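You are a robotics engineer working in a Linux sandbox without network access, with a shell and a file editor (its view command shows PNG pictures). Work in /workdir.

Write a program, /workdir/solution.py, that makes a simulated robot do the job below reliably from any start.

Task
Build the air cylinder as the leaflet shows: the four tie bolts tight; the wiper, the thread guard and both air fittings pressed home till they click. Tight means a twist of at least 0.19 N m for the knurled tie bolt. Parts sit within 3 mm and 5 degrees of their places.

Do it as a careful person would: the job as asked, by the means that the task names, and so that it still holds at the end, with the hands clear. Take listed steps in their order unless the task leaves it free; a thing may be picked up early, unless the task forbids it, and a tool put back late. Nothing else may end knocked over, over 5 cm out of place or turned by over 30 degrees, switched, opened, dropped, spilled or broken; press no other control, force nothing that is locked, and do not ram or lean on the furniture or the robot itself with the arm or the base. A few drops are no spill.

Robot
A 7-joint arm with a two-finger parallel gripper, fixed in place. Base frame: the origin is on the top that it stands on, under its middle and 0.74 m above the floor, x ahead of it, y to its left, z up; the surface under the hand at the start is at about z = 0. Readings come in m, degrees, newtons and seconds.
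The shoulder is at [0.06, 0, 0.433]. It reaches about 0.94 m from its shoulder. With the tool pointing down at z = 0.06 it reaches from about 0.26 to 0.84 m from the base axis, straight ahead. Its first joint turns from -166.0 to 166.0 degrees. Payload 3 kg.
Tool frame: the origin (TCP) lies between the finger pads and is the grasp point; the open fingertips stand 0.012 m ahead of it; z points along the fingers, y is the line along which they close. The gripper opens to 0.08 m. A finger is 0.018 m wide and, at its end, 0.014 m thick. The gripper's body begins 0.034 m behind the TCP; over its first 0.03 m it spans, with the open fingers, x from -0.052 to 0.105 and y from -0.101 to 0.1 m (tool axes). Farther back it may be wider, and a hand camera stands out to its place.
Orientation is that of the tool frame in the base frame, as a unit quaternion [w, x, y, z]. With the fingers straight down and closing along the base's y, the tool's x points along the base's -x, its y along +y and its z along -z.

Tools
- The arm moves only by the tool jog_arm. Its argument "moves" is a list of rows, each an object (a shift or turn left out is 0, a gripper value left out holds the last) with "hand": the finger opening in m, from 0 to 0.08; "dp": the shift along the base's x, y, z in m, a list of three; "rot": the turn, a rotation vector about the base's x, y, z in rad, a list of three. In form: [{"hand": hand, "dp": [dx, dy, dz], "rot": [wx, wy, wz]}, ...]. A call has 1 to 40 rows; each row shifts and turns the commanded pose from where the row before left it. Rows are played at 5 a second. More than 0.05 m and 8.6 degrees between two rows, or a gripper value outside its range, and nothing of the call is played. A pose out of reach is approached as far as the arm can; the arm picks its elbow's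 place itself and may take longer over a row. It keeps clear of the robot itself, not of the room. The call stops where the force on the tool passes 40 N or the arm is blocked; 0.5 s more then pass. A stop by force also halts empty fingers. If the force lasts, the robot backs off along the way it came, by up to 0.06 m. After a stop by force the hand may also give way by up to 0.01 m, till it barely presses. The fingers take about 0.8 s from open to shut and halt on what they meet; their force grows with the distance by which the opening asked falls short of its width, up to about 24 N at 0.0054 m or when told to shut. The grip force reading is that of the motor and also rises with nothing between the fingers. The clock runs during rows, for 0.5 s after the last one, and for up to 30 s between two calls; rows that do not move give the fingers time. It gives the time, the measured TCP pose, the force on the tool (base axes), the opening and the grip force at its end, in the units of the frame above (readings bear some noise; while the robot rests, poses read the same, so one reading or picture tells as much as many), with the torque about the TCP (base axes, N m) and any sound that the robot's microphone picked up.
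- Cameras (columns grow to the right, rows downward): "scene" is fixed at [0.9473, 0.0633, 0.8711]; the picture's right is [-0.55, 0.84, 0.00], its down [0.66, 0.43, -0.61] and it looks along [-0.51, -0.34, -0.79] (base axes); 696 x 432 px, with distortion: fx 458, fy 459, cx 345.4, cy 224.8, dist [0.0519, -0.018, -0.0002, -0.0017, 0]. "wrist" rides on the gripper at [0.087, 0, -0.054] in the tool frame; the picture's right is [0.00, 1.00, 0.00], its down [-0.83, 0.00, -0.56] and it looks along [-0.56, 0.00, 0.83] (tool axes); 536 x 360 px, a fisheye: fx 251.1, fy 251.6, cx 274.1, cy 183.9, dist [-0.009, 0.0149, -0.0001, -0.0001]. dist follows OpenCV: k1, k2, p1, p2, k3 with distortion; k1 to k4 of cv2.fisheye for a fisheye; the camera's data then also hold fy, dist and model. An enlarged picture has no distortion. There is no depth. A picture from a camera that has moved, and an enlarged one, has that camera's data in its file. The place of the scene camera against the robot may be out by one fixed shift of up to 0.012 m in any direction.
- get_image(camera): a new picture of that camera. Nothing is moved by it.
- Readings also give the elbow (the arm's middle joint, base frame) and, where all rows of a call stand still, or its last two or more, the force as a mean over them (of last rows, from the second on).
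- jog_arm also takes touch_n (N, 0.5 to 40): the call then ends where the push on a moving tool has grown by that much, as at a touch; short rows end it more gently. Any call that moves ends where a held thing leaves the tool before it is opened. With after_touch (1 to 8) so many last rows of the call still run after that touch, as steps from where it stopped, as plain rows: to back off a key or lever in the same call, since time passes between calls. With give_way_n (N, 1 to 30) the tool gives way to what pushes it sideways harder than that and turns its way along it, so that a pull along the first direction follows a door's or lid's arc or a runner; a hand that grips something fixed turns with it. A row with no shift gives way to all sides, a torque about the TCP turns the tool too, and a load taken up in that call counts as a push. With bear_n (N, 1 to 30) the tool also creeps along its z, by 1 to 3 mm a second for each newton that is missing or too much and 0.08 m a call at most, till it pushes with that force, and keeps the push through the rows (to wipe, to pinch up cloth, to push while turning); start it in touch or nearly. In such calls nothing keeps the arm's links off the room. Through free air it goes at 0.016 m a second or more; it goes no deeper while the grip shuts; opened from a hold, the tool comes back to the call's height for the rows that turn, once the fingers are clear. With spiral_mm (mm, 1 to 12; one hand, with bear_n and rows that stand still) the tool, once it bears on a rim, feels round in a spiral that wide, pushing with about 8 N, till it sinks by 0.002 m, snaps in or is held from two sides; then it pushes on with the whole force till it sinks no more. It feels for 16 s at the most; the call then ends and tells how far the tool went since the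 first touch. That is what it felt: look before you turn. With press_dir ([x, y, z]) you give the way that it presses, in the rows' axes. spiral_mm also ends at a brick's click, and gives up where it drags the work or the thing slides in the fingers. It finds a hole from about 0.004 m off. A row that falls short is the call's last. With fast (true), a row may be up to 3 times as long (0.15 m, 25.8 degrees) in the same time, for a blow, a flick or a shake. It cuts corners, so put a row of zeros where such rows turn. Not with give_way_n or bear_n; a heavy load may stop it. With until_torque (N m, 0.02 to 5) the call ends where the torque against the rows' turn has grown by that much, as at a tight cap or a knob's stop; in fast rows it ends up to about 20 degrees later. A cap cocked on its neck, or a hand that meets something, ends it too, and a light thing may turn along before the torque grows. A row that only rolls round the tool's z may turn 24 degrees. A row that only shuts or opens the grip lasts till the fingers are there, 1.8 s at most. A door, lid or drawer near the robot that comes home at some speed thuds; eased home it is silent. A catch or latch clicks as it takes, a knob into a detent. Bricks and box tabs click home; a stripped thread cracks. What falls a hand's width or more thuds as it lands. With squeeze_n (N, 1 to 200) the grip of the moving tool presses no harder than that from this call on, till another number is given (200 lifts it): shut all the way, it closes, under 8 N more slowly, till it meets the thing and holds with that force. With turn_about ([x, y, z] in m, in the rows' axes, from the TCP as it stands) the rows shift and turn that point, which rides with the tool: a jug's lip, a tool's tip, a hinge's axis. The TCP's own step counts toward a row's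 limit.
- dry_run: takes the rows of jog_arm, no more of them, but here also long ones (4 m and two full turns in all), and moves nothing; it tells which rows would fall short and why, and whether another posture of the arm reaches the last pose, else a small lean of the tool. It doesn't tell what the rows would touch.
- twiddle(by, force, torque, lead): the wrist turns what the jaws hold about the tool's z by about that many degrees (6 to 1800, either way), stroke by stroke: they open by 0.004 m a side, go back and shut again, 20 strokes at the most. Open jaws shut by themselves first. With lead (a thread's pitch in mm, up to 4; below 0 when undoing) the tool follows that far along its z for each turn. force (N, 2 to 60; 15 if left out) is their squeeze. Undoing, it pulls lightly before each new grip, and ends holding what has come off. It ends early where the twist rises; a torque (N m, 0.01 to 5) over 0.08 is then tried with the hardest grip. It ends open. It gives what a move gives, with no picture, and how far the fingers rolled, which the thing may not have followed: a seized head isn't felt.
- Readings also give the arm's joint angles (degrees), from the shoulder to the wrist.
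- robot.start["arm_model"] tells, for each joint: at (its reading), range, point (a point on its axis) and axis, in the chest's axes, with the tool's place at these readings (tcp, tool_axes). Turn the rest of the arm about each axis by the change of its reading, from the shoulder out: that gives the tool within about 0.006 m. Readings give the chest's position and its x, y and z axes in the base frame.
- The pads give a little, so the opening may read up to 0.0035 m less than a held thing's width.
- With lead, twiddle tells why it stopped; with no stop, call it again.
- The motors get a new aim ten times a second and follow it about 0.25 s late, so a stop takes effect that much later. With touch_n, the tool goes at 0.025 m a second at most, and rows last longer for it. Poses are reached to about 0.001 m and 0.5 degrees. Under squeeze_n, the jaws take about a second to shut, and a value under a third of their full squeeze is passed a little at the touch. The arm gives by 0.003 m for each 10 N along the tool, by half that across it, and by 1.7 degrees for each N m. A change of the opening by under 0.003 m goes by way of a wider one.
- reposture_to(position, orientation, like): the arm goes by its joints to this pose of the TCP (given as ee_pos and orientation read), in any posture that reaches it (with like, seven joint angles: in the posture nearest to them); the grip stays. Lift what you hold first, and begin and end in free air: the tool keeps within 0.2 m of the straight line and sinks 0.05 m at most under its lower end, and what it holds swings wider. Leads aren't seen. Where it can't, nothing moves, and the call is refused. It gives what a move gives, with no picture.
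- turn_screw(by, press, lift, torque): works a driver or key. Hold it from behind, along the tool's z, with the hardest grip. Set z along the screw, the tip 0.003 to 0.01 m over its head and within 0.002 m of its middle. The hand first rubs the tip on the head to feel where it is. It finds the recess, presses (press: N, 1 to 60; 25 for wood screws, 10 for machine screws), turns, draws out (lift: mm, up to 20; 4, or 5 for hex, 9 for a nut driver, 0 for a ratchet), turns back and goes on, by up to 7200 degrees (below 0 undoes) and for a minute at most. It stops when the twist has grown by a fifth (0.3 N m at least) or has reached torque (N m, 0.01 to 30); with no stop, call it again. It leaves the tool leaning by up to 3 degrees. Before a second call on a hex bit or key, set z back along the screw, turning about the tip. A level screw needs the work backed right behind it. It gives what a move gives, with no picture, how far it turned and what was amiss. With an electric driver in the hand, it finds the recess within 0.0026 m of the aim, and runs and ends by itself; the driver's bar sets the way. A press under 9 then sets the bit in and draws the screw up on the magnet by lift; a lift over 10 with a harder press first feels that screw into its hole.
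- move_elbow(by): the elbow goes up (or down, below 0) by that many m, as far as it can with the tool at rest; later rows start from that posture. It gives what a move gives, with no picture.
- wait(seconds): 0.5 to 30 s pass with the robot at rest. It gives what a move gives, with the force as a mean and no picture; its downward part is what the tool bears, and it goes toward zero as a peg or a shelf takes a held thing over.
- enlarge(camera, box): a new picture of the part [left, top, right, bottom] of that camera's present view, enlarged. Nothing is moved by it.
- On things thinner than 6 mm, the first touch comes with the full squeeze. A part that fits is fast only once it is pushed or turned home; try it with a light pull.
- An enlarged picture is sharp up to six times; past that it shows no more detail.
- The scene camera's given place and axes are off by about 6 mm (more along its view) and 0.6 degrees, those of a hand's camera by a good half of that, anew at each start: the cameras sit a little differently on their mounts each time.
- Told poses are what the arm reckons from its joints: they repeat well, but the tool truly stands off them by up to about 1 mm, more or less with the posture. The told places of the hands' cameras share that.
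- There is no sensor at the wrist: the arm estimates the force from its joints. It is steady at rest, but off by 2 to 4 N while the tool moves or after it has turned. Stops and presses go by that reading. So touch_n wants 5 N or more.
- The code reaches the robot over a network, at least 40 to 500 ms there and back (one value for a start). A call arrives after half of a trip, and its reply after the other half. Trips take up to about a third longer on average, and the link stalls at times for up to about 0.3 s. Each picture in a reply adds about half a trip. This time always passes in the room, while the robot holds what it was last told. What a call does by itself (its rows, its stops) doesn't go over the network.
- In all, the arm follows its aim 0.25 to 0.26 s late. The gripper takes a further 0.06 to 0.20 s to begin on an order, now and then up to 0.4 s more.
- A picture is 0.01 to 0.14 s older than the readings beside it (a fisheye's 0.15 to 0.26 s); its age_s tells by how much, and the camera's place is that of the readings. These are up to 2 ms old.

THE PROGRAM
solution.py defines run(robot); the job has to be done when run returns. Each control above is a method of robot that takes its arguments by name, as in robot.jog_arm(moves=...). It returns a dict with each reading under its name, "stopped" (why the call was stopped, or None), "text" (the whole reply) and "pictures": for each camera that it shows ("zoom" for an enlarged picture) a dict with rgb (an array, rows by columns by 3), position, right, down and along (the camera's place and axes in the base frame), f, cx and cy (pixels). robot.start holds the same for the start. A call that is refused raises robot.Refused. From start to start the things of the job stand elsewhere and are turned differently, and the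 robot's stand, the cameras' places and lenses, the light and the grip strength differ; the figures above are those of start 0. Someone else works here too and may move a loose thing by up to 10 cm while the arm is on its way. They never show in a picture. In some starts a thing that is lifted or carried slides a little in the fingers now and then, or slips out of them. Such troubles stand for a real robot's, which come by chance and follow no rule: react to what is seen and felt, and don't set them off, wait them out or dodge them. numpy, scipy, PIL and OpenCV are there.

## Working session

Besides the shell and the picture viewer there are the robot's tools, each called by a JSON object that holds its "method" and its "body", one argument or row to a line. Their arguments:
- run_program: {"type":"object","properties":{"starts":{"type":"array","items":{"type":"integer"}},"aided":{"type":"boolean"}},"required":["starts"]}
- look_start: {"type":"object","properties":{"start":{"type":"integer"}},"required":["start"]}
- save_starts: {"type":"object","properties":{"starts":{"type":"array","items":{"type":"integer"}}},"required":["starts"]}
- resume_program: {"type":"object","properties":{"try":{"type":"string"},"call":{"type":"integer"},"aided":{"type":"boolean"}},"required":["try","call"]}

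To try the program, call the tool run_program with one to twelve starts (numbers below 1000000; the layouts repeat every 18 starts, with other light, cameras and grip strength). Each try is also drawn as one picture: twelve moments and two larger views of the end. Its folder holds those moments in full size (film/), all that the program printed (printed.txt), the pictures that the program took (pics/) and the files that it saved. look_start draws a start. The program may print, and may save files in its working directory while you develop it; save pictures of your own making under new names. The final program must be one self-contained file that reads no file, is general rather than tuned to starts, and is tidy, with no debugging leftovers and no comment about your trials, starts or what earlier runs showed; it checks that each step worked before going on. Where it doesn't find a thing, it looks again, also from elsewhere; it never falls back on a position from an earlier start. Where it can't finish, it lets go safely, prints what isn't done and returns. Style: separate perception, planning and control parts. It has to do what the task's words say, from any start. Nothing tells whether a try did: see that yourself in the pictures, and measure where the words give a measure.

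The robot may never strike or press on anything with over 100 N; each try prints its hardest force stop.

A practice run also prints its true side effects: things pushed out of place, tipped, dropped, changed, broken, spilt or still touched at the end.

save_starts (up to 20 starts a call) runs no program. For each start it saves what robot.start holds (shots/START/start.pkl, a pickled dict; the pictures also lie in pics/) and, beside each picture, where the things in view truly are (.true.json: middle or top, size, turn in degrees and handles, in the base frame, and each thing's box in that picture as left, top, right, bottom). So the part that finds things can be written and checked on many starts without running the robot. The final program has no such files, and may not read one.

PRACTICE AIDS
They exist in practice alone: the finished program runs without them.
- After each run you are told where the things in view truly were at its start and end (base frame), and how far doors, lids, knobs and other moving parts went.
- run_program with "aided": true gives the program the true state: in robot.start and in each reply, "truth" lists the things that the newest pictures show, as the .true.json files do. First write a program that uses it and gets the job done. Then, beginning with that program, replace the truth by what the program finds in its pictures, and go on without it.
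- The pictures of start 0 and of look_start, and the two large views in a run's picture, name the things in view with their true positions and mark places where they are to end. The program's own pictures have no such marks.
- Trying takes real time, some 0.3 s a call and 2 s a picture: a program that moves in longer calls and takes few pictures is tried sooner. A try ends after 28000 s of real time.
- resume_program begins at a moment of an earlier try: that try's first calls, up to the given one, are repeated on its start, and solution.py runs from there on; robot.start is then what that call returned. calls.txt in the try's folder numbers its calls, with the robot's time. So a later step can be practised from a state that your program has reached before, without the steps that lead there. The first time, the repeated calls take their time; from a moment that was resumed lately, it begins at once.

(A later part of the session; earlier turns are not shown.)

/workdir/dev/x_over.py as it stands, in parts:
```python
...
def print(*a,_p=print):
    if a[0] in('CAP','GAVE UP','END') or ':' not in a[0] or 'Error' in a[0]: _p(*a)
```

{"method": "run_program", "body": {
  "starts": [213,214,217,218,219,220,221,222,223,224,225,226],
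  "aided": true
}}

```text
start 213: the program ran to its end; ended at 591 s after 310 calls; force stops 0; side effects: none; picture: runs/030_start213/film.png
truly, at the start (base frame, m): barrel seal middle [0.222, 0.539, 0.012], turned -90.0 degrees; yellow end stop middle [0.454, 0.729, 0.007], turned 0.0 degrees; cylinder barrel middle [0.159, 0.392, 0.045], turned -134.0 degrees; piston rod middle [0.376, 0.626, 0.075], turned 73.0 degrees; sensor ring middle [0.148, 0.722, 0.005], turned -119.0 degrees; stroke spacer middle [0.279, 0.698, 0.009], turned 172.0 degrees; bumper ring middle [0.288, 0.513, 0.005], turned -102.0 degrees; cylinder head middle [0.141, 0.266, 0.021], turned -81.0 degrees; bronze rod bush middle [0.315, 0.191, 0.014], turned 128.0 degrees; knurled tie bolt middle [0.491, 0.138, 0.077], turned -103.0 degrees; knurled tie bolt middle [0.476, 0.077, 0.077], turned -103.0 degrees; knurled tie bolt middle [0.464, 0.021, 0.077], turned -103.0 degrees; knurled tie bolt middle [0.448, -0.04, 0.077], turned -103.0 degrees; rod wiper middle [0.437, 0.242, 0.009], turned -42.0 degrees; red thread guard middle [0.207, 0.667, 0.01], turned -73.0 degrees; green air fitting middle [0.426, 0.122, 0.045], turned -103.0 degrees
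truly, at the end (base frame, m): barrel seal middle [0.33, 0.38, 0.029], turned -33.0 degrees; yellow end stop middle [0.33, 0.38, 0.029], turned 177.0 degrees; cylinder barrel middle [0.159, 0.392, 0.045], turned -134.0 degrees; piston rod middle [0.33, 0.373, 0.044], turned 157.0 degrees; sensor ring middle [0.148, 0.722, 0.005], turned -119.0 degrees; stroke spacer middle [0.279, 0.698, 0.009], turned 172.0 degrees; bumper ring middle [0.288, 0.513, 0.005], turned -102.0 degrees; cylinder head middle [0.141, 0.266, 0.021], turned -81.0 degrees; bronze rod bush middle [0.315, 0.191, 0.014], turned 128.0 degrees; knurled tie bolt middle [0.464, 0.021, 0.077], turned -103.0 degrees; knurled tie bolt middle [0.448, -0.04, 0.077], turned -103.0 degrees; rod wiper middle [0.437, 0.242, 0.009], turned -42.0 degrees; red thread guard middle [0.207, 0.667, 0.01], turned -73.0 degrees; seal rest middle [0.222, 0.54, 0.005], turned -90.0 degrees; air cylinder leaflet middle [0.594, 0.449, 0.133], turned -89.0 degrees; bolt stand middle [0.441, 0.057, 0.02], turned -103.0 degrees
GAVE UP 2

start 214: the program ran to its end; ended at 1414 s after 640 calls; force stops 1, the hardest at 40 N; side effects: none; picture: runs/030_start214/film.png
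truly, at the start (base frame, m): barrel seal middle [0.109, 0.451, 0.012], turned -95.0 degrees; yellow end stop middle [0.315, 0.646, 0.007], turned -174.0 degrees; cylinder barrel middle [0.209, 0.718, 0.045], turned 90.0 degrees; piston rod middle [0.352, 0.577, 0.075], turned 161.0 degrees; sensor ring middle [0.433, 0.293, 0.005], turned -113.0 degrees; stroke spacer middle [0.562, 0.542, 0.009], turned 122.0 degrees; bumper ring middle [0.446, 0.423, 0.005], turned 65.0 degrees; cylinder head middle [0.247, 0.133, 0.021], turned -116.0 degrees; bronze rod bush middle [0.201, -0.043, 0.014], turned -127.0 degrees; knurled tie bolt middle [0.415, 0.121, 0.077], turned -90.0 degrees; knurled tie bolt middle [0.414, 0.058, 0.077], turned -90.0 degrees; knurled tie bolt middle [0.415, 0.001, 0.077], turned -90.0 degrees; knurled tie bolt middle [0.414, -0.062, 0.077], turned -90.0 degrees; rod wiper middle [0.333, -0.149, 0.009], turned -19.0 degrees; red thread guard middle [0.239, 0.598, 0.01], turned 18.0 degrees; green air fitting middle [0.355, 0.09, 0.045], turned -90.0 degrees
truly, at the end (base frame, m): barrel seal middle [0.28, 0.33, 0.029], turned -115.0 degrees; yellow end stop middle [0.28, 0.33, 0.029], turned 172.0 degrees; cylinder barrel middle [0.376, 0.321, 0.04], turned -143.0 degrees; piston rod middle [0.402, 0.281, 0.044], turned 36.0 degrees; cylinder head middle [0.397, 0.258, 0.044], turned -142.0 degrees; bronze rod bush middle [0.201, -0.043, 0.014], turned -127.0 degrees; knurled tie bolt middle [0.314, 0.296, 0.103], turned -75.0 degrees; knurled tie bolt middle [0.414, 0.058, 0.077], turned -90.0 degrees; knurled tie bolt middle [0.415, 0.001, 0.077], turned -90.0 degrees; knurled tie bolt middle [0.414, -0.062, 0.077], turned -90.0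 degrees; rod wiper middle [0.333, -0.149, 0.009], turned -19.0 degrees; red thread guard middle [0.239, 0.598, 0.01], turned 18.0 degrees; green air fitting middle [0.355, 0.09, 0.045], turned -90.0 degrees; yellow air fitting middle [0.355, -0.03, 0.045], turned -90.0 degrees; air cylinder leaflet middle [0.591, 0.276, 0.133], turned -91.0 degrees; seal rest middle [0.11, 0.451, 0.005], turned -95.0 degrees
END

start 217: the program ran to its end; ended at 390 s after 151 calls; force stops 0; side effects: none; picture: runs/030_start217/film.png
truly, at the start (base frame, m): barrel seal middle [0.144, 0.618, 0.012], turned -122.0 degrees; yellow end stop middle [0.036, 0.673, 0.007], turned 37.0 degrees; cylinder barrel middle [0.434, 0.646, 0.045], turned 66.0 degrees; piston rod middle [0.358, 0.785, 0.075], turned 151.0 degrees; sensor ring middle [0.167, 0.8, 0.005], turned 117.0 degrees; stroke spacer middle [0.314, 0.664, 0.009], turned -71.0 degrees; bumper ring middle [0.494, 0.486, 0.005], turned 81.0 degrees; cylinder head middle [0.146, 0.462, 0.021], turned -24.0 degrees; bronze rod bush middle [0.48, 0.222, 0.014], turned 127.0 degrees; knurled tie bolt middle [0.411, 0.272, 0.077], turned -107.0 degrees; knurled tie bolt middle [0.391, 0.213, 0.077], turned -107.0 degrees; knurled tie bolt middle [0.375, 0.157, 0.077], turned -107.0 degrees; knurled tie bolt middle [0.356, 0.098, 0.077], turned -107.0 degrees; rod wiper middle [0.561, 0.14, 0.009], turned -39.0 degrees; red thread guard middle [0.248, 0.727, 0.01], turned -13.0 degrees; green air fitting middle [0.344, 0.26, 0.045], turned -107.0 degrees
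truly, at the end (base frame, m): barrel seal middle [0.144, 0.618, 0.012], turned -122.0 degrees; yellow end stop middle [0.269, 0.511, 0.017], turned 19.0 degrees; cylinder barrel middle [0.434, 0.646, 0.045], turned 66.0 degrees; piston rod middle [0.358, 0.785, 0.075], turned 151.0 degrees; sensor ring middle [0.167, 0.8, 0.005], turned 117.0 degrees; stroke spacer middle [0.314, 0.664, 0.009], turned -71.0 degrees; bumper ring middle [0.494, 0.486, 0.005], turned 81.0 degrees; cylinder head middle [0.146, 0.462, 0.021], turned -24.0 degrees; bronze rod bush middle [0.48, 0.222, 0.014], turned 127.0 degrees; knurled tie bolt middle [0.411, 0.272, 0.077], turned -107.0 degrees; knurled tie bolt middle [0.391, 0.213, 0.077], turned -107.0 degrees; knurled tie bolt middle [0.375, 0.157, 0.077], turned -107.0 degrees; knurled tie bolt middle [0.356, 0.098, 0.077], turned -107.0 degrees; rod wiper middle [0.561, 0.14, 0.009], turned -39.0 degrees; red thread guard middle [0.248, 0.727, 0.01], turned -13.0 degrees; yellow air fitting middle [0.309, 0.146, 0.045], turned -107.0 degrees
GAVE UP 0

start 218: the program ran to its end; ended at 614 s after 320 calls; force stops 0; side effects: cy pad on the floor; picture: runs/030_start218/film.png
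truly, at the start (base frame, m): barrel seal middle [0.263, 0.469, 0.012], turned -130.0 degrees; yellow end stop middle [0.289, 0.731, 0.007], turned 128.0 degrees; cylinder barrel middle [0.431, 0.179, 0.045], turned -123.0 degrees; piston rod middle [0.377, 0.471, 0.075], turned 115.0 degrees; sensor ring middle [0.145, 0.284, 0.005], turned 23.0 degrees; stroke spacer middle [0.395, 0.276, 0.009], turned -176.0 degrees; bumper ring middle [0.393, 0.57, 0.005], turned -69.0 degrees; cylinder head middle [0.238, 0.078, 0.021], turned 30.0 degrees; bronze rod bush middle [0.451, -0.192, 0.014], turned -53.0 degrees; knurled tie bolt middle [0.432, 0.063, 0.077], turned -94.0 degrees; knurled tie bolt middle [0.428, 0.0, 0.077], turned -94.0 degrees; knurled tie bolt middle [0.425, -0.057, 0.077], turned -94.0 degrees; knurled tie bolt middle [0.42, -0.119, 0.077], turned -94.0 degrees; rod wiper middle [0.218, -0.105, 0.009], turned -32.0 degrees; red thread guard middle [0.427, 0.627, 0.01], turned 146.0 degrees; green air fitting middle [0.371, 0.036, 0.045], turned -94.0 degrees
truly, at the end (base frame, m): barrel seal middle [0.263, 0.469, 0.012], turned -130.0 degrees; cylinder barrel middle [0.431, 0.179, 0.045], turned -123.0 degrees; piston rod middle [0.377, 0.471, 0.075], turned 115.0 degrees; sensor ring middle [0.145, 0.284, 0.005], turned 23.0 degrees; stroke spacer middle [0.395, 0.276, 0.009], turned -176.0 degrees; bumper ring middle [0.393, 0.57, 0.005], turned -69.0 degrees; cylinder head middle [0.238, 0.078, 0.021], turned 30.0 degrees; bronze rod bush middle [0.451, -0.192, 0.014], turned -53.0 degrees; knurled tie bolt middle [0.432, 0.063, 0.077], turned -94.0 degrees; knurled tie bolt middle [0.428, 0.0, 0.077], turned -94.0 degrees; knurled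 tie bolt middle [0.425, -0.057, 0.077], turned -94.0 degrees; knurled tie bolt middle [0.42, -0.119, 0.077], turned -94.0 degrees; rod wiper middle [0.218, -0.105, 0.009], turned -32.0 degrees; red thread guard middle [0.427, 0.627, 0.01], turned 146.0 degrees; green air fitting middle [0.371, 0.036, 0.045], turned -94.0 degrees; yellow air fitting middle [0.363, -0.084, 0.045], turned -94.0 degrees
GAVE UP 0

start 219: the program ran to its end; ended at 1200 s after 686 calls; force stops 0; side effects: cy cap is still touched; picture: runs/030_start219/film.png
truly, at the start (base frame, m): barrel seal middle [0.28, 0.506, 0.012], turned -105.0 degrees; yellow end stop middle [0.193, 0.373, 0.007], turned 66.0 degrees; cylinder barrel middle [0.448, 0.533, 0.045], turned -180.0 degrees; piston rod middle [0.515, 0.664, 0.075], turned -62.0 degrees; sensor ring middle [0.415, 0.645, 0.005], turned -3.0 degrees; stroke spacer middle [0.484, 0.321, 0.009], turned 133.0 degrees; bumper ring middle [0.185, 0.633, 0.005], turned 137.0 degrees; cylinder head middle [0.468, 0.227, 0.021], turned -3.0 degrees; bronze rod bush middle [0.179, 0.261, 0.014], turned -71.0 degrees; knurled tie bolt middle [0.438, 0.131, 0.077], turned -92.0 degrees; knurled tie bolt middle [0.435, 0.068, 0.077], turned -92.0 degrees; knurled tie bolt middle [0.434, 0.011, 0.077], turned -92.0 degrees; knurled tie bolt middle [0.431, -0.052, 0.077], turned -92.0 degrees; rod wiper middle [0.61, -0.015, 0.009], turned -60.0 degrees; red thread guard middle [0.156, 0.447, 0.01], turned 180.0 degrees; green air fitting middle [0.377, 0.102, 0.045], turned -92.0 degrees
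truly, at the end (base frame, m): cylinder barrel middle [0.33, 0.33, 0.077], turned 94.0 degrees; piston rod middle [0.33, 0.33, 0.111], turned 153.0 degrees; sensor ring middle [0.331, 0.331, 0.06], turned -5.0 degrees; bumper ring middle [0.33, 0.33, 0.088], turned 88.0 degrees; cylinder head middle [0.33, 0.313, 0.22], turned -90.0 degrees; bronze rod bush middle [0.179, 0.261, 0.014], turned -71.0 degrees; knurled tie bolt middle [0.438, 0.131, 0.077], turned -92.0 degrees; knurled tie bolt middle [0.435, 0.068, 0.077], turned -92.0 degrees; knurled tie bolt middle [0.434, 0.011, 0.077], turned -92.0 degrees; knurled tie bolt middle [0.431, -0.052, 0.077], turned -92.0 degrees; rod wiper middle [0.61, -0.015, 0.009], turned -60.0 degrees; red thread guard middle [0.156, 0.447, 0.01], turned 180.0 degrees; green air fitting middle [0.377, 0.102, 0.045], turned -92.0 degrees; yellow air fitting middle [0.373, -0.018, 0.045], turned -92.0 degrees; seal rest middle [0.28, 0.506, 0.005], turned -105.0 degrees; air cylinder leaflet middle [0.662, 0.393, 0.133], turned -90.0 degrees
CAP 7

start 220: the program ran to its end; ended at 1215 s after 631 calls; force stops 0; side effects: none; picture: runs/030_start220/film.png
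truly, at the start (base frame, m): barrel seal middle [0.25, 0.558, 0.012], turned -88.0 degrees; yellow end stop middle [0.168, 0.667, 0.007], turned 170.0 degrees; cylinder barrel middle [0.375, 0.686, 0.045], turned 100.0 degrees; piston rod middle [0.065, 0.697, 0.075], turned 5.0 degrees; sensor ring middle [0.476, 0.52, 0.005], turned 53.0 degrees; stroke spacer middle [0.372, 0.605, 0.009], turned 93.0 degrees; bumper ring middle [0.548, 0.621, 0.005], turned -50.0 degrees; cylinder head middle [0.127, 0.333, 0.021], turned 50.0 degrees; bronze rod bush middle [0.331, 0.186, 0.014], turned -78.0 degrees; knurled tie bolt middle [0.454, 0.202, 0.077], turned -82.0 degrees; knurled tie bolt middle [0.461, 0.14, 0.077], turned -82.0 degrees; knurled tie bolt middle [0.47, 0.083, 0.077], turned -82.0 degrees; knurled tie bolt middle [0.477, 0.021, 0.077], turned -82.0 degrees; rod wiper middle [0.191, 0.007, 0.009], turned 0.0 degrees; red thread guard middle [0.15, 0.567, 0.01], turned 2.0 degrees; green air fitting middle [0.399, 0.164, 0.045], turned -82.0 degrees
truly, at the end (base frame, m): cylinder barrel middle [0.33, 0.38, 0.077], turned 9.0 degrees; piston rod middle [0.33, 0.38, 0.111], turned -30.0 degrees; cylinder head middle [0.329, 0.362, 0.135], turned -91.0 degrees; bronze rod bush middle [0.331, 0.186, 0.014], turned -78.0 degrees; knurled tie bolt middle [0.364, 0.346, 0.103], turned -75.0 degrees; knurled tie bolt middle [0.461, 0.14, 0.077], turned -82.0 degrees; knurled tie bolt middle [0.47, 0.083, 0.077], turned -82.0 degrees; rod wiper middle [0.191, 0.007, 0.009], turned 0.0 degrees; red thread guard middle [0.15, 0.567, 0.01], turned 2.0 degrees; green air fitting middle [0.399, 0.164, 0.045], turned -82.0 degrees; air cylinder leaflet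 middle [0.648, 0.367, 0.133], turned -92.0 degrees; bolt stand middle [0.436, 0.108, 0.02], turned -82.0 degrees; seal rest middle [0.251, 0.559, 0.005], turned -88.0 degrees
END

start 221: the program ran to its end; ended at 1240 s after 684 calls; force stops 0; side effects: none; picture: runs/030_start221/film.png
truly, at the start (base frame, m): barrel seal middle [0.601, 0.151, 0.012], turned -112.0 degrees; yellow end stop middle [0.297, -0.102, 0.007], turned -81.0 degrees; cylinder barrel middle [0.34, 0.183, 0.045], turned 166.0 degrees; piston rod middle [0.717, 0.118, 0.075], turned 25.0 degrees; sensor ring middle [0.495, -0.146, 0.005], turned -10.0 degrees; stroke spacer middle [0.321, 0.047, 0.009], turned -172.0 degrees; bumper ring middle [0.736, 0.228, 0.005], turned 10.0 degrees; cylinder head middle [0.197, -0.056, 0.021], turned -138.0 degrees; bronze rod bush middle [0.152, -0.248, 0.014], turned 111.0 degrees; knurled tie bolt middle [0.392, -0.308, 0.077], turned -151.0 degrees; knurled tie bolt middle [0.337, -0.338, 0.077], turned -151.0 degrees; knurled tie bolt middle [0.287, -0.367, 0.077], turned -151.0 degrees; knurled tie bolt middle [0.232, -0.396, 0.077], turned -151.0 degrees; rod wiper middle [0.311, -0.534, 0.009], turned -144.0 degrees; red thread guard middle [0.609, -0.077, 0.01], turned 93.0 degrees; green air fitting middle [0.335, -0.271, 0.045], turned -151.0 degrees
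truly, at the end (base frame, m): cylinder barrel middle [0.431, -0.035, 0.077], turned -179.0 degrees; piston rod middle [0.432, -0.035, 0.111], turned 5.0 degrees; cylinder head middle [0.419, -0.047, 0.135], turned -135.0 degrees; bronze rod bush middle [0.432, -0.035, 0.15], turned 150.0 degrees; knurled tie bolt middle [0.431, -0.083, 0.103], turned 106.0 degrees; knurled tie bolt middle [0.383, -0.035, 0.103], turned 26.0 degrees; knurled tie bolt middle [0.479, -0.035, 0.103], turned -96.0 degrees; knurled tie bolt middle [0.431, 0.013, 0.103], turned -111.0 degrees; rod wiper middle [0.067, 0.112, 0.009], turned 159.0 degrees; red thread guard middle [0.432, 0.261, 0.009], turned 121.0 degrees; green air fitting middle [0.335, -0.271, 0.045], turned -151.0 degrees; yellow air fitting middle [0.231, -0.329, 0.045], turned -151.0 degrees; seal rest middle [0.601, 0.151, 0.005], turned -112.0 degrees
GAVE UP 13
CAP 14

start 222: the program ran to its end; ended at 1732 s after 681 calls; force stops 0; side effects: none; picture: runs/030_start222/film.png
truly, at the start (base frame, m): barrel seal middle [0.314, 0.359, 0.012], turned -72.0 degrees; yellow end stop middle [0.228, 0.501, 0.007], turned -32.0 degrees; cylinder barrel middle [0.469, 0.136, 0.045], turned -87.0 degrees; piston rod middle [0.556, 0.49, 0.075], turned -137.0 degrees; sensor ring middle [0.307, 0.64, 0.005], turned 19.0 degrees; stroke spacer middle [0.159, 0.339, 0.009], turned -67.0 degrees; bumper ring middle [0.428, 0.385, 0.005], turned -134.0 degrees; cylinder head middle [0.312, -0.027, 0.021], turned -166.0 degrees; bronze rod bush middle [0.209, -0.161, 0.014], turned 112.0 degrees; knurled tie bolt middle [0.483, -0.044, 0.077], turned -84.0 degrees; knurled tie bolt middle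 [0.489, -0.107, 0.077], turned -84.0 degrees; knurled tie bolt middle [0.496, -0.164, 0.077], turned -84.0 degrees; knurled tie bolt middle [0.502, -0.226, 0.077], turned -84.0 degrees; rod wiper middle [0.305, -0.216, 0.009], turned 128.0 degrees; red thread guard middle [0.21, 0.427, 0.01], turned -113.0 degrees; green air fitting middle [0.427, -0.082, 0.045], turned -84.0 degrees
truly, at the end (base frame, m): cylinder barrel middle [0.33, 0.18, 0.077], turned -4.0 degrees; piston rod middle [0.33, 0.18, 0.111], turned 23.0 degrees; cylinder head middle [0.33, 0.162, 0.135], turned -91.0 degrees; bronze rod bush middle [0.209, -0.161, 0.014], turned 112.0 degrees; knurled tie bolt middle [0.364, 0.146, 0.103], turned -67.0 degrees; knurled tie bolt middle [0.573, 0.163, 0.052], turned -130.0 degrees; knurled tie bolt middle [0.496, -0.164, 0.077], turned -84.0 degrees; knurled tie bolt middle [0.502, -0.226, 0.077], turned -84.0 degrees; rod wiper middle [0.305, -0.216, 0.009], turned 128.0 degrees; red thread guard middle [0.21, 0.427, 0.01], turned -113.0 degrees; green air fitting middle [0.427, -0.082, 0.045], turned -84.0 degrees; yellow air fitting middle [0.44, -0.201, 0.045], turned -84.0 degrees
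CAP 9

start 223: the program ran to its end; ended at 1168 s after 681 calls; force stops 0; side effects: none; picture: runs/030_start223/film.png
truly, at the start (base frame, m): barrel seal middle [0.327, 0.442, 0.012], turned -97.0 degrees; yellow end stop middle [0.412, 0.429, 0.007], turned -56.0 degrees; cylinder barrel middle [0.328, 0.674, 0.045], turned -12.0 degrees; piston rod middle [0.413, 0.661, 0.075], turned -45.0 degrees; sensor ring middle [0.185, 0.317, 0.005], turned -3.0 degrees; stroke spacer middle [0.48, 0.528, 0.009], turned 113.0 degrees; bumper ring middle [0.485, 0.449, 0.005], turned 120.0 degrees; cylinder head middle [0.22, 0.085, 0.021], turned -143.0 degrees; bronze rod bush middle [0.182, 0.242, 0.014], turned -16.0 degrees; knurled tie bolt middle [0.48, 0.134, 0.077], turned -80.0 degrees; knurled tie bolt middle [0.49, 0.072, 0.077], turned -80.0 degrees; knurled tie bolt middle [0.501, 0.015, 0.077], turned -80.0 degrees; knurled tie bolt middle [0.511, -0.047, 0.077], turned -80.0 degrees; rod wiper middle [0.323, -0.106, 0.009], turned 48.0 degrees; red thread guard middle [0.431, 0.537, 0.01], turned -55.0 degrees; green air fitting middle [0.426, 0.093, 0.045], turned -80.0 degrees
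truly, at the end (base frame, m): cylinder barrel middle [0.33, 0.28, 0.077], turned -92.0 degrees; piston rod middle [0.33, 0.28, 0.111], turned -65.0 degrees; cylinder head middle [0.33, 0.262, 0.135], turned -90.0 degrees; knurled tie bolt middle [0.296, 0.314, 0.103], turned -60.0 degrees; knurled tie bolt middle [0.364, 0.246, 0.103], turned -58.0 degrees; knurled tie bolt middle [0.296, 0.246, 0.103], turned -1.0 degrees; knurled tie bolt middle [0.364, 0.314, 0.103], turned 99.0 degrees; rod wiper middle [0.33, 0.28, 0.159], turned 91.0 degrees; red thread guard middle [0.33, 0.281, 0.182], turned -52.0 degrees; green air fitting middle [0.426, 0.093, 0.045], turned -80.0 degrees; yellow air fitting middle [0.325, 0.221, 0.15], turned 169.0 degrees
CAP 15

start 224: the program ran to its end; ended at 1464 s after 681 calls; force stops 0; side effects: cy bolt1 is still touched; picture: runs/030_start224/film.png
truly, at the start (base frame, m): barrel seal middle [0.26, 0.508, 0.012], turned -95.0 degrees; yellow end stop middle [0.131, 0.323, 0.007], turned -155.0 degrees; cylinder barrel middle [0.354, 0.648, 0.045], turned 46.0 degrees; piston rod middle [0.576, 0.678, 0.075], turned 86.0 degrees; sensor ring middle [0.264, 0.673, 0.005], turned 86.0 degrees; stroke spacer middle [0.19, 0.278, 0.009], turned 161.0 degrees; bumper ring middle [0.084, 0.485, 0.005], turned 34.0 degrees; cylinder head middle [0.197, 0.102, 0.021], turned -107.0 degrees; bronze rod bush middle [0.311, 0.21, 0.014], turned 64.0 degrees; knurled tie bolt middle [0.462, 0.066, 0.077], turned -102.0 degrees; knurled tie bolt middle [0.448, 0.005, 0.077], turned -102.0 degrees; knurled tie bolt middle [0.437, -0.051, 0.077], turned -102.0 degrees; knurled tie bolt middle [0.423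, -0.113, 0.077], turned -102.0 degrees; rod wiper middle [0.595, 0.036, 0.009], turned -25.0 degrees; red thread guard middle [0.333, 0.544, 0.01], turned -94.0 degrees; green air fitting middle [0.397, 0.048, 0.045], turned -102.0 degrees
truly, at the end (base frame, m): barrel seal middle [0.33, 0.33, 0.029], turned -96.0 degrees; yellow end stop middle [0.33, 0.33, 0.029], turned 158.0 degrees; cylinder barrel middle [0.41, 0.305, 0.056], turned 74.0 degrees; piston rod middle [0.456, 0.284, 0.047], turned 74.0 degrees; cylinder head middle [0.46, 0.262, 0.044], turned -116.0 degrees; bronze rod bush middle [0.311, 0.21, 0.014], turned 64.0 degrees; knurled tie bolt middle [0.296, 0.296, 0.103], turned -102.0 degrees; knurled tie bolt middle [0.088, 0.387, 0.227], turned -176.0 degrees; knurled tie bolt middle [0.36, 0.305, 0.041], turned -124.0 degrees; knurled tie bolt middle [0.296, 0.364, 0.103], turned -2.0 degrees; rod wiper middle [0.595, 0.036, 0.009], turned -25.0 degrees; red thread guard middle [0.333, 0.544, 0.01], turned -94.0 degrees; green air fitting middle [0.397, 0.048, 0.045], turned -102.0 degrees; yellow air fitting middle [0.372, -0.069, 0.045], turned -102.0 degrees; seal rest middle [0.259, 0.508, 0.005], turned -95.0 degrees
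GAVE UP 8
CAP 11

start 225: the program ran to its end; ended at 1293 s after 684 calls; force stops 0; side effects: cy guard is still touched; picture: runs/030_start225/film.png
truly, at the start (base frame, m): barrel seal middle [0.615, -0.123, 0.012], turned 176.0 degrees; yellow end stop middle [0.445, -0.073, 0.007], turned 125.0 degrees; cylinder barrel middle [0.619, -0.292, 0.045], turned 84.0 degrees; piston rod middle [0.846, -0.297, 0.075], turned 168.0 degrees; sensor ring middle [0.368, -0.073, 0.005], turned 5.0 degrees; stroke spacer middle [0.646, -0.219, 0.009], turned -156.0 degrees; bumper ring middle [0.702, -0.174, 0.005], turned 92.0 degrees; cylinder head middle [0.242, -0.115, 0.021], turned -122.0 degrees; bronze rod bush middle [0.187, -0.258, 0.014], turned -141.0 degrees; knurled tie bolt middle [0.199, -0.405, 0.077], turned 180.0 degrees; knurled tie bolt middle [0.136, -0.404, 0.077], turned 180.0 degrees; knurled tie bolt middle [0.079, -0.405, 0.077], turned 180.0 degrees; rod wiper middle [0.278, -0.326, 0.009], turned -121.0 degrees; red thread guard middle [0.766, -0.071, 0.01], turned -99.0 degrees; green air fitting middle [0.168, -0.345, 0.045], turned 180.0 degrees; yellow air fitting middle [0.048, -0.345, 0.045], turned 180.0 degrees
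truly, at the end (base frame, m): cylinder barrel middle [0.43, -0.23, 0.077], turned 44.0 degrees; piston rod middle [0.43, -0.231, 0.111], turned 158.0 degrees; cylinder head middle [0.412, -0.23, 0.135], turned 180.0 degrees; knurled tie bolt middle [0.396, -0.264, 0.103], turned -118.0 degrees; knurled tie bolt middle [0.396, -0.196, 0.103], turned -135.0 degrees; knurled tie bolt middle [0.464, -0.196, 0.103], turned -47.0 degrees; knurled tie bolt middle [0.523, -0.283, 0.013], turned 157.0 degrees; rod wiper middle [0.43, -0.23, 0.159], turned -81.0 degrees; red thread guard middle [0.431, -0.232, 0.21], turned -114.0 degrees; green air fitting middle [0.457, 0.011, 0.009], turned -90.0 degrees; yellow air fitting middle [0.048, -0.345, 0.045], turned 180.0 degrees; seal rest middle [0.615, -0.123, 0.005], turned 176.0 degrees; air cylinder leaflet middle [0.481, -0.518, 0.133], turned 171.0 degrees; bolt stand middle [0.108, -0.375, 0.02], turned 180.0 degrees
GAVE UP 11
CAP 14

start 226: the program ran to its end; ended at 1572 s after 683 calls; force stops 0; side effects: none; picture: runs/030_start226/film.png
truly, at the start (base frame, m): barrel seal middle [0.574, 0.19, 0.012], turned -148.0 degrees; yellow end stop middle [0.617, 0.354, 0.007], turned -4.0 degrees; cylinder barrel middle [0.558, -0.105, 0.045], turned 101.0 degrees; piston rod middle [0.733, 0.129, 0.075], turned 30.0 degrees; sensor ring middle [0.856, 0.157, 0.005], turned 5.0 degrees; stroke spacer middle [0.686, 0.271, 0.009], turned 115.0 degrees; bumper ring middle [0.745, 0.316, 0.005], turned 84.0 degrees; cylinder head middle [0.381, 0.189, 0.021], turned 97.0 degrees; knurled tie bolt middle [0.417, -0.091, 0.077], turned -122.0 degrees; knurled tie bolt middle [0.384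, -0.144, 0.077], turned -122.0 degrees; knurled tie bolt middle [0.354, -0.194, 0.077], turned -122.0 degrees; knurled tie bolt middle [0.32, -0.246, 0.077], turned -122.0 degrees; rod wiper middle [0.412, -0.441, 0.009], turned -86.0 degrees; red thread guard middle [0.688, 0.209, 0.01], turned -94.0 degrees; green air fitting middle [0.35, -0.086, 0.045], turned -122.0 degrees; yellow air fitting middle [0.287, -0.188, 0.045], turned -122.0 degrees
truly, at the end (base frame, m): cylinder barrel middle [0.502, 0.035, 0.077], turned 125.0 degrees; piston rod middle [0.502, 0.036, 0.111], turned 12.0 degrees; cylinder head middle [0.485, 0.031, 0.135], turned -167.0 degrees; knurled tie bolt middle [0.502, -0.013, 0.103], turned -86.0 degrees; knurled tie bolt middle [0.502, 0.083, 0.103], turned -135.0 degrees; knurled tie bolt middle [0.445, -0.012, 0.081], turned -114.0 degrees; red thread guard middle [0.688, 0.209, 0.01], turned -94.0 degrees; green air fitting middle [0.35, -0.086, 0.045], turned -122.0 degrees; seal rest middle [0.573, 0.191, 0.005], turned -148.0 degrees
CAP 10
```

```bash
cd /workdir; for s in 213 214 217 218 219 220; do echo "== $s"; python3 dev/sum2.py 030_start$s; done
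```

```text
== 213
0 [58] look51:0.77/p-0 setdown59/0 <it, or a part in its way> look67:0.51/p29 slip c.79 P82(1,0.65,104) look89:0.77/p18 hold95:0.84/18 hold98:0.79/18 d4 seat103:0.78/0.1
1 [52] look110:0.77/p-0 DROP O 62 slip seat123:0.28/6.1 seat126:0.23/9.2 seat129:0.34/7.0 P135(179,0.69,228) look142:0.61/p0 hold148:0.84/-0 hold151:0.77/-0 d8 seat156:0.60/0.5
2 [153] look163:0.78/p-0 DROP D 0 slip seat175:0.10/-0.0 seat179:0.24/0.1 seat182:0.32/-0.3 P188(114,0.76,344) look194:0.56/p10 hold200:0.68/-56 hold203:0.70/-55 d4 d3 CAUGHT hold210:0.71/-55 d4 d3 CAUGHT hold217:0.71/-55 d3 d2 CAUGHT hold224:0.70/-55 d2 d-5 seat231:0.25/-0.1 seat235:0.34/-0.6 seat238:0.29/0.6 P244(90,0.69,331) <it does
== 214
1 [47] look70:0.81/p-0 DROP D 0 slip seat82:0.26/4.9 seat86:0.38/0.3 seat89:0.42/12.6 P95(12,0.78,287) look101:0.74/p32 <fingers did not close on> seat107:0.77/-0.0 seat111:0.72/0.1
3 [65] look138:0.59/p-0 DROP O 44 slip seat151:0.13/-1.8 seat155:0.13/-3.3 seat160:0.10/-4.3 P167(175,0.3,-7) c.74 P176(179,0.74,179) look183:0.61/p10 hold189:0.76/10 hold192:0.75/10 d87 seat197:0.67/-0.3
4 [102] look204:0.83/p10 DROP O 14 slip seat218:0.09/-2.3 seat222:0.12/2.5 seat226:0.15/2.9 P232(94,0.35,0) c.58 P242(82,0.17,-61) c.41 P251(90,0.7,165) look259:0.78/p-10 hold265:0.73/98 setdown268/90 <it, or a part in its way> c.82 P279(90,0.71,143) look286:0.71/p-30 hold292:0.63/60 hold295:0.68/60 d73 seat300:0.78/-0.4
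5 [53] look307:0.80/p-0 DROP O 82 slip seat320:0.16/-4.6 seat324:0.18/-3.4 seat328:0.23/-4.4 P334(1,0.75,132) look340:0.70/p18 hold346:0.81/18 hold349:0.80/18 d60 seat354:0.76/-0.2
7 [113] look393:0.71/p-10 DROP O 47 slip seat406:0.10/-5.6 seat409:0.12/10.7 seat412:0.10/-3.9 P418(178,0.69,243) look424:0.59/p-20 hold430:0.67/158 setdown434/90 <it, or a part in its way> c.64 P445(90,0.64,320) look451:0.69/p-38 hold457:0.77/-20 hold460:0.80/-20 d3 d1 seat466:0.73/0.1 seat470:0.71/0.0 seat473:0.77/-0.2 P479(0,0.73,441
8 [140] look506:0.59/p0 DROP D 0 slip seat518:0.18/-1.8 seat521:0.16/-0.3 seat524:0.15/-1.4 P530(5,0.66,134) look535:0.65/p-0 hold541:0.00/NT hold544:0.68/1 d108 d34 d-3 seat553:0.07/-5.1 seat557:0.12/-3.5 seat560:0.13/-2.5 P566(20,0.14,-64) <it does not sit in its p> seat567:0.09/1.1 seat570:0.10/-2.6 seat573:0.16/-3.0 P579(86,0.35,1) 
== 217
0 [106] look50:0.80/p-0 DROP O 79 slip seat63:0.37/-5.2 seat66:0.38/-4.1 seat69:0.40/-3.1 P75(158,0.5,46) c.82 P84(180,0.76,134) look92:0.79/p-56 <fingers did not close on> c.75 P106(180,0.8,121) <out of hand's reach> c.79 P115(180,0.79,118) <out of hand's reach> c.74 P124(1,0.78,127) <out of hand's reach> c.77 P133(180,0.77,125) <out o
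== 218
0 [276] look49:0.81/p-0 DROP O 88 slip seat62:0.39/-4.5 seat65:0.38/-3.2 seat68:0.42/-3.1 P74(17,0.51,40) <not found> seat99:0.32/-3.8 seat102:0.39/-2.7 seat105:0.42/-2.8 P111(167,0.53,41) <not found> seat136:0.35/-3.7 seat139:0.38/-3.7 seat142:0.41/-3.3 P148(17,0.52,40) <not found> seat173:0.32/-4.1 seat176:0.39/-3.3 seat179:0.42/-2.9 
== 219
0 [164] look50:0.04/p-0 <not where seen> look59:0.82/p-0 slip seat68:0.13/-5.1 seat72:0.34/-3.0 seat75:0.32/-2.1 P81(172,0.35,1) c.67 P90(90,0.66,105) <out of hand's reach> seat94:0.34/-3.8 seat97:0.30/-3.8 seat100:0.28/-2.7 P106(24,0.43,24) c.62 P115(90,0.66,105) look121:0.67/p-0 hold127:0.68/-172 setdown130/91 <it, or a part in its wa
1 [75] look216:0.78/p-0 slip c.77 P231(179,0.76,272) look238:0.75/p0 hold244:0.83/0 DROP D 0 slip seat251:0.35/-3.4 seat255:0.31/-0.9 seat258:0.27/-0.8 P264(180,0.68,221) look271:0.67/p0 hold277:0.78/0 hold280:0.74/0 d8 seat285:0.53/0.2
2 [55] look292:0.68/p10 DROP O 75 slip seat305:0.23/-0.3 seat308:0.31/1.1 seat311:0.31/1.1 P317(99,0.61,131) <something has been moved> look326:0.57/p-38 hold332:0.62/-9 hold336:0.60/-16 d0 seat341:0.74/0.0
3 [22] <something has been moved> look351:0.74/p-0 hold359:0.76/-0 d87 seat364:0.70/0.2
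4 [90] look371:0.85/p-0 slip c.78 P387(0,0.82,239) look394:0.86/p-0 hold400:0.61/0 DROP O 89 slip seat409:0.12/-5.2 seat413:0.09/3.4 seat418:0.12/2.8 P424(90,0.36,4) c.74 P433(0,0.84,249) look440:0.81/p-0 hold446:0.78/0 hold450:0.74/0 d73 seat455:0.80/0.3
5 [72] look462:0.78/p-0 DROP O 28 slip seat475:0.11/-0.8 seat479:0.16/-3.4 seat483:0.15/-4.0 P489(20,0.31,-12) c.57 P498(62,0.25,-54) c.49 P507(160,0.79,225) look514:0.81/p-20 hold520:0.75/-0 hold523:0.76/-0 d61 seat528:0.75/0.2
6 [142] seat533:0.66/-0.1 seat539:0.67/0.5 look546:0.67/p-56 DROP O 75 slip seat559:0.12/5.8 seat562:0.05/-3.3 seat565:0.08/0.4 P571(89,0.44,52) c.70 P580(88,0.42,56) c.47 P589(89,0.4,35) c.54 P599(70,0.28,-40) c.77 P609(78,0.31,-31) c.62 P619(91,0.42,43) c.56 P629(89,0.44,47) c.49 P639(90,0.41,43) c.72 P649(90,0.65,243) look656:0.69/p1
== 220
0 [170] look50:0.82/p-0 DROP O 81 slip seat63:0.39/-5.3 seat66:0.40/-4.5 seat69:0.39/-3.3 P75(20,0.5,43) c.86 P84(90,0.76,149) look92:0.72/p-0 hold98:0.69/-161 setdown101/90 <it, or a part in its way> c.70 P112(90,0.79,158) look119:0.72/p-38 hold125:0.86/52 setdown128/88 <it needs a new grip> c.74 P139(90,0.78,156) look146:0.70/p-38 hol
1 [52] look222:0.83/p-0 DROP O 24 slip seat235:0.24/-5.3 seat238:0.24/8.6 seat241:0.31/-1.9 P247(179,0.74,257) look254:0.61/p0 hold260:0.87/-0 hold263:0.81/-0 d8 seat268:0.75/0.4
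3 [66] look295:0.73/p-0 DROP O 82 slip seat308:0.15/-2.8 seat313:0.10/-3.2 seat318:0.07/-4.0 P325(8,0.67,19) c.85 P334(179,0.77,194) look341:0.63/p0 hold347:0.80/-0 hold350:0.80/-0 d87 seat355:0.79/0.1
5 [83] look382:0.80/p18 DROP O 83 slip seat395:0.14/3.2 seat400:0.17/-3.5 seat404:0.19/-4.4 P410(15,0.29,-18) c.50 P419(10,0.32,-16) c.60 P428(85,0.22,-58) c.67 P438(26,0.86,266) look445:0.85/p25 hold451:0.78/1 hold454:0.76/1 d60 seat459:0.83/0.1
6 [29] seat464:0.69/0.1 seat470:0.72/0.2 look477:0.68/p-56 DROP D 0 slip seat489:0.45/-1.1
7 [60] look495:0.80/p-0 DROP O 71 slip seat508:0.08/-2.5 seat511:0.09/10.3 seat514:0.13/-3.4 P520(168,0.18,-186) c.76 P529(0,0.75,446) look536:0.75/p10 hold542:0.74/10 hold545:0.77/10 d-0 seat550:0.77/-0.0
8 [80] look557:0.59/p-0 DROP O 57 slip seat570:0.13/4.8 seat573:0.09/0.0 seat576:0.10/-0.3 P582(85,0.75,89) look589:0.72/p-0 hold595:0.00/NT setdown599/90 <it, or a part in its way> c.82 P610(86,0.75,217) look617:0.66/p-38 hold623:0.74/49 hold626:0.75/49 d1 seat631:0.68/-0.0
```

```bash
cd /workdir && for s in 221 222 223 224 225 226; do echo "== $s"; python3 dev/sum2.py 030_start$s; done; cat dev/tr.py
```

```text
== 221
8 [52] look213:0.68/p-0 DROP O 46 slip seat226:0.10/-2.0 seat229:0.15/0.6 seat232:0.10/-0.8 P238(90,0.74,213) look244:0.81/p-20 hold251:0.00/NT hold254:0.00/NT d1 seat259:0.49/0.3
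10 [54] look288:0.63/p0 DROP O 31 slip seat301:0.05/5.2 seat304:0.10/-1.1 seat307:0.11/-0.0 P313(90,0.81,194) look319:0.66/p-30 hold326:0.00/NT hold330:0.00/NT d-1 seat335:0.58/-1.0
11 [22] <arm fell short (out of r> look345:0.64/p-0 hold353:0.70/2 d1 seat358:0.58/0.1
12 [99] look366:0.67/p-0 DROP O 82 slip seat379:0.17/-3.2 seat382:0.16/8.3 seat385:0.16/1.8 P391(2,0.39,7) c.53 P409(79,0.63,135) look416:0.55/p-38 hold422:0.68/171 setdown426/90 <it, or a part in its way> c.71 P437(78,0.65,137) look444:0.67/p-43 hold450:0.84/37 hold453:0.78/37 d0 seat458:0.75/-0.2
13 [124] look465:0.55/p-0 DROP O 64 slip seat478:0.12/-3.9 seat481:0.16/4.2 seat484:0.16/3.1 P490(88,0.65,90) <out of hand's reach> seat494:0.13/-3.0 seat497:0.14/4.7 seat500:0.15/4.0 P506(88,0.71,108) <out of hand's reach> seat509:0.14/5.1 seat512:0.14/4.5 seat515:0.16/4.0 P521(88,0.77,128) <out of hand's reach> seat524:0.12/-3.1 seat52
14 [100] look589:0.68/p-10 DROP O 35 slip seat602:0.15/-4.1 seat605:0.16/-4.7 seat608:0.16/-2.6 P614(158,0.42,17) c.70 P623(88,0.74,121) look630:0.70/p25 hold636:0.70/-64 slip c.56 P654(126,0.82,182) look661:0.74/p-56 hold667:0.75/70 setdown670/90 <it needs a new grip> c.79 P681(91,0.69,130)
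== 222
5 [28] look152:0.05/p-10 <not where seen> look161:0.77/p-10 hold169:0.79/-10 d60 seat174:0.79/0.3
6 [156] look181:0.68/p-56 slip seat189:0.12/-8.3 P195(91,0.42,56) c.78 P204(90,0.6,161) c.47 P214(92,0.6,67) <something has been moved> seat220:0.09/-3.5 seat223:0.22/0.7 seat226:0.19/-2.6 P232(89,0.41,26) c.80 P241(90,0.63,196) look246:0.69/p10 hold252:0.73/-80 slip c.59 P272(91,0.32,-15) c.73 P282(67,0.3,-21) c.65 P290(86,0.28,-35) c.
9 [305] look382:0.64/p-0 DROP D 0 slip seat394:0.13/-4.0 seat397:0.13/-0.2 seat400:0.10/0.6 P406(23,0.24,-35) c.50 P422(92,0.46,35) c.52 P433(89,0.4,9) c.53 P449(93,0.49,28) <out of hand's reach> c.41 P468(91,0.48,39) c.43 P478(89,0.5,45) c.59 P489(90,0.41,10) c.54 P504(94,0.51,39) <out of hand's reach> c.41 P522(90,0.51,49) c.46 P532(9
== 223
7 [30] look192:0.12/p-30 <not where seen> look201:0.87/p32 hold210:0.77/37 d-0 seat215:0.82/-0.4
10 [19] look270:0.64/p-0 DROP D 0 slip seat282:0.54/1.0
11 [50] look288:0.67/p0 DROP O 43 slip seat301:0.10/-0.1 seat304:0.12/-0.5 seat307:0.10/-0.8 P313(85,0.78,211) look319:0.68/p-43 hold325:0.74/43 hold328:0.73/43 d0 seat333:0.69/-0.4
12 [115] look342:0.67/p-0 DROP O 64 slip seat355:0.22/-3.7 seat358:0.18/0.7 seat361:0.17/0.9 P367(173,0.39,4) c.53 P385(89,0.28,-33) c.78 P399(179,0.67,135) look405:0.53/p-48 hold411:0.85/132 setdown416/104 <it needs a new grip> c.70 P427(78,0.61,114) look434:0.72/p-43 hold440:0.79/36 hold444:0.75/36 d0 seat449:0.70/0.1
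13 [40] look456:0.54/p-0 DROP D 0 slip seat468:0.56/1.3 look475:0.60/p-0 hold481:0.65/-0 hold484:0.61/-0 d0 click home [-0.03  0.55  0.46]
14 [62] look497:0.74/p-0 DROP O 66 slip seat510:0.18/-2.6 seat513:0.20/4.3 seat516:0.21/5.8 P522(16,0.3,-14) c.83 P531(91,0.71,132) look538:0.56/p-30 hold544:0.75/60 hold547:0.68/60 d1 click home [0.01 0.64 0.53]
15 [127] look560:0.78/p-0 DROP D 0 slip seat572:0.07/2.0 seat576:0.10/0.6 seat579:0.17/10.1 P585(14,0.28,-16) <not found> seat611:0.17/1.8 seat614:0.05/-3.9 seat617:0.07/-1.5 P623(164,0.15,-47) <not found> seat649:0.17/1.8 seat652:0.06/-3.7 seat655:0.11/-1.2 P661(172,0.11,-53)
== 224
8 [320] look212:0.51/p-0 DROP O 53 slip seat225:0.04/4.8 seat228:0.11/0.1 seat231:0.07/-0.1 P237(90,0.86,141) look243:0.68/p-10 hold251:0.00/NT hold256:0.00/NT d111 d-4 seat263:0.01/4.0 seat267:0.22/1.3 seat270:0.05/7.7 P276(77,0.45,37) <it does not sit in its p> seat277:0.06/0.5 seat280:0.26/1.2 seat283:0.05/8.5 P289(91,0.53,45) <out o
11 [114] look573:0.53/p-0 DROP D 0 slip seat585:0.05/1.5 seat588:0.07/0.3 seat591:0.11/5.8 P597(97,0.67,166) look603:0.75/p-30 <arm fell short (out of r> seat607:0.06/-0.1 seat611:0.04/18.5 seat614:0.06/2.4 P620(97,0.66,163) look625:0.75/p-30 <arm fell short (out of r> seat629:0.06/0.0 seat633:0.04/18.2 seat636:0.08/2.7 P642(97,0.67,164)
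== 225
9 [130] look232:0.59/p-0 DROP O 58 slip seat245:0.07/4.2 seat248:0.08/-0.8 seat251:0.13/0.7 P257(89,0.64,54) <out of hand's reach> c.49 P275(91,0.48,40) c.70 P285(85,0.72,165) look295:0.68/p-57 setdown303/85 <it, or a part in its way> look314:0.71/p-0 hold321:0.00/NT setdown324/88 <it, or a part in its way> c.82 P335(86,0.74,212) look34
11 [105] look384:0.55/p-0 DROP O 45 slip seat397:0.09/-3.7 seat400:0.12/1.9 seat403:0.15/1.2 P409(91,0.78,229) <out of hand's reach> c.71 P420(91,0.78,233) <out of hand's reach> c.71 P432(90,0.8,252) <out of hand's reach> c.77 P444(91,0.76,227) <out of hand's reach> c.72 P456(90,0.79,244) <out of hand's reach> c.71 P468(90,0.79,247) <out
12 [165] look490:0.69/p-0 DROP O 90 slip seat503:0.18/-3.0 seat506:0.20/-1.0 seat509:0.15/1.5 P515(5,0.35,0) c.66 P524(180,0.57,100) c.66 P533(180,0.58,102) c.66 P543(179,0.58,104) c.79 P553(180,0.59,109) c.69 P563(179,0.6,112) look570:0.67/p-48 hold577:0.84/132 setdown581/104 <it needs a new grip> c.68 P595(79,0.54,88) c.68 P615(79,0.59
== 226
0 [14] look51:0.81/p-0 slip seat60:0.83/0.3
7 [65] look192:0.76/p-0 slip c.75 P207(0,0.74,451) look214:0.76/p0 slip c.77 P229(0,0.75,474) look236:0.76/p0 hold242:0.80/-0 hold245:0.78/-1 d0 seat250:0.77/0.2
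8 [77] look257:0.61/p0 DROP D 0 slip seat269:0.17/-2.8 seat272:0.32/-1.0 seat275:0.17/0.2 P281(3,0.59,98) look287:0.38/p0 <not where seen> seat288:0.17/2.3 seat291:0.20/-0.8 seat294:0.26/9.3 P300(5,0.66,118) look305:0.60/p0 hold311:0.78/6 hold314:0.70/6 d108 d6 d5 CAUGHT hold323:0.73/8 d0 seat328:0.51/0.3
9 [66] look335:0.58/p-0 hold343:0.72/-1 d5 CAUGHT hold350:0.69/-3 d5 CAUGHT hold357:0.73/-4 d3 d4 CAUGHT hold364:0.71/-8 d106 d3 CAUGHT hold373:0.72/-13 d3 CAUGHT hold380:0.71/-15 d3 CAUGHT <it did not go in> hold390:0.69/-17 d-2 seat395:0.54/0.1
10 [287] look403:0.71/p-0 DROP O 66 slip seat416:0.03/-4.6 seat419:0.14/13.3 seat422:0.05/2.8 P428(88,0.39,10) c.46 P440(91,0.67,73) c.62 P453(90,0.56,61) c.56 P463(90,0.59,84) c.48 P476(93,0.44,22) <out of hand's reach> c.42 P491(97,0.28,-21) c.59 P500(94,0.54,82) c.51 P510(104,0.51,86) c.62 P520(90,0.42,18) c.56 P530(89,0.48,56) c.49 P
import pickle,sys
# tr.py run name from to   (only changes)
D=pickle.load(open(f'/workdir/runs/{sys.argv[1]}/dbg.pkl','rb')); last=set(); out=[]
for n,T in D['truth'].items():
    if int(sys.argv[3])<=n<=int(sys.argv[4]):
        now={(*[round(c*1000) for c in t['centre']],f"t{t['tilt']}")+((f"y{t.get('yaw')}",) if 'head' in t['name'] else ()) for t in T if sys.argv[2] in t['name']}
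        out+=[f"{n}:"+','.join(map(str,v)) for v in now-last]
        if now: last=now
print(sys.argv[1],' '.join(out))
```

```bash
cd /workdir && python3 dev/tr.py 030_start214 head 455 560; python3 dev/tr.py 030_start224 head 200 270;  python3 dev/tr.py 030_start226 head 245 420; python3 dev/tr.py 030_start213 piston 190 260; python3 dev/sum2.py 030_start214 7 | cut -c300-; python3 dev/sum2.py 030_start213 2 | cut -c300-; for r in 214 224 226; do echo $r; sed -n '/===== tie bolt 8/,/===== tie bolt 10/p' runs/030_start$r/log.txt | grep -e ' mate' | sed 's/\(\.[0-9][0-9]\)[0-9]\+/\1/g' | head -5; done
python3 - <<'EOF'
import glob,re,collections
C=collections.Counter(); M=collections.defaultdict(list)
for f in sorted(glob.glob('/workdir/runs/02[4-9]*/log.txt')):
    txt=open(f).read().replace('===== bush proper','')
    for part in txt.split('=====')[1:]:
        L=part.split('\n'); i=int(L[0].split()[-1]); seq=[]
        for l in L:
            x=re.sub(r'[\[\]]',' ',l).split()
            if not x: continue
            if x[0]=='down': seq.append('top' if float(x[-1])>100 else 'mid' if float(x[-1])>9 else 'low' if float(x[-1])>1.8 else 'ok')
            if x[0]=='CAUGHT': seq.append('C')
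            if x[0]=='hold' and 'NO' in l: seq.append('NT')
            if x[0]=='mate' and i>=8: M[i if i>11 else 8].append(float(x[1]))
        if 8<=i<12: C[' '.join(seq)]+=1
print(C)
import numpy as np
for i in M: print(i,len(M[i]),np.round(np.sort(M[i])[:6],2))
EOF
```

```text
030_start214 455:42,629,63,t73,y-2.0 456:44,628,238,t18,y-5.0 457:43,628,238,t18,y-5.0 458:280,312,231,t0,y-90.0 459:280,312,220,t0,y-90.0 462:280,312,216,t0,y-90.0 463:279,313,136,t4,y-93.0 464:280,313,135,t0,y-94.0 465:279,312,135,t0,y-94.0 489:279,312,143,t0,y-94.0 490:279,312,255,t0,y-94.0 492:280,312,230,t0,y-90.0 493:280,312,221,t0,y-90.0 494:280,312,220,t0,y-90.0 496:280,312,217,t0,y-90.0 497:280,312,135,t0,y-90.0 539:279,311,135,t0,y-93.0 540:279,312,135,t0,y-96.0 548:284,306,137,t10,y-96.0 549:397,258,44,t90,y-142.0 550:398,258,44,t90,y-142.0 552:397,258,44,t90,y-142.0
030_start224 200:330,312,220,t0,y-90.0 202:330,312,216,t1,y-90.0 203:330,313,135,t0,y-90.0 260:344,303,137,t11,y-88.0 261:465,274,44,t106,y-107.0
030_start226 245:489,23,219,t0,y-135.0 247:490,23,216,t0,y-135.0 248:490,23,135,t0,y-135.0 309:491,24,145,t6,y-142.0 310:485,29,135,t0,y-160.0 319:485,29,135,t0,y-161.0 320:485,30,135,t0,y-161.0 326:484,31,135,t0,y-164.0 360:485,31,135,t0,y-165.0 369:485,31,135,t0,y-166.0 383:485,31,135,t0,y-167.0
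030_start213 190:337,285,35,t114 198:337,286,40,t110 199:338,284,215,t64 200:338,284,215,t63 201:317,358,167,t30 202:316,358,145,t30 205:314,353,127,t29 206:313,353,112,t29 207:314,353,112,t30 208:313,352,120,t30 209:313,352,131,t30 212:313,352,127,t30 213:313,352,112,t30 215:313,351,120,t30 216:313,352,131,t30 219:314,352,127,t30 220:314,352,112,t31 221:313,352,112,t32 222:314,352,119,t31 223:314,352,132,t31 226:313,350,127,t31 227:313,350,111,t32 228:311,348,105,t34 229:311,348,106,t33 230:330,373,44,t90
1/0.0 seat473:0.77/-0.2 P479(0,0.73,441) <it does not sit in its p> look485:0.73/p-0 hold491:0.76/-0 hold494:0.79/-0 d-0 seat499:0.79/0.3
238:0.29/0.6 P244(90,0.69,331) <it does not sit in its p> <out of hand's reach> seat246:0.23/-0.5 seat249:0.20/-0.2 seat252:0.24/0.8 P258(90,0.69,331) <out of hand's reach> seat259:0.23/-0.5 seat262:0.20/-0.0 seat265:0.24/0.7 P271(90,0.69,336) <out of hand's reach> seat272:0.22/-0.6 seat275:0.20/-0.1 seat278
214
    mate 0.25 0.86 [ 0.87 -0.75  0.34] -1.70
    mate 0.08 0.57 [ 0.1   0.88 -0.54] -1.34
224
    mate 0.0 0.0 [0. 0. 0.] 0.0
    mate 0.15 0.94 [-0.81 -0.87 -0.93] -0.26
226
    mate 0.21 0.87 [-0.25 -1.12  0.09] 0.86
    mate 0.22 0.88 [-0.58 -0.76  0.48] 1.39
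    mate 0.22 0.87 [-0.31 -0.52  0.92] 1.47
    mate 0.22 0.87 [-0.46 -0.47  0.88] 0.97
    mate 0.24 0.87 [-0.54 -0.47  0.71] 0.09
Counter({'ok ok': 126, 'low ok': 1, 'low low C ok ok': 1})
8 129 [0.59 0.62 0.63 0.63 0.64 0.65]
12 446 [0.59 0.61 0.61 0.61 0.61 0.62]
13 33 [0.68 0.68 0.68 0.69 0.69 0.69]
14 32 [0.63 0.64 0.65 0.66 0.69 0.69]
15 40 [0.76 0.77 0.77 0.77 0.77 0.77]
16 33 [0.53 0.63 0.64 0.66 0.66 0.67]
```

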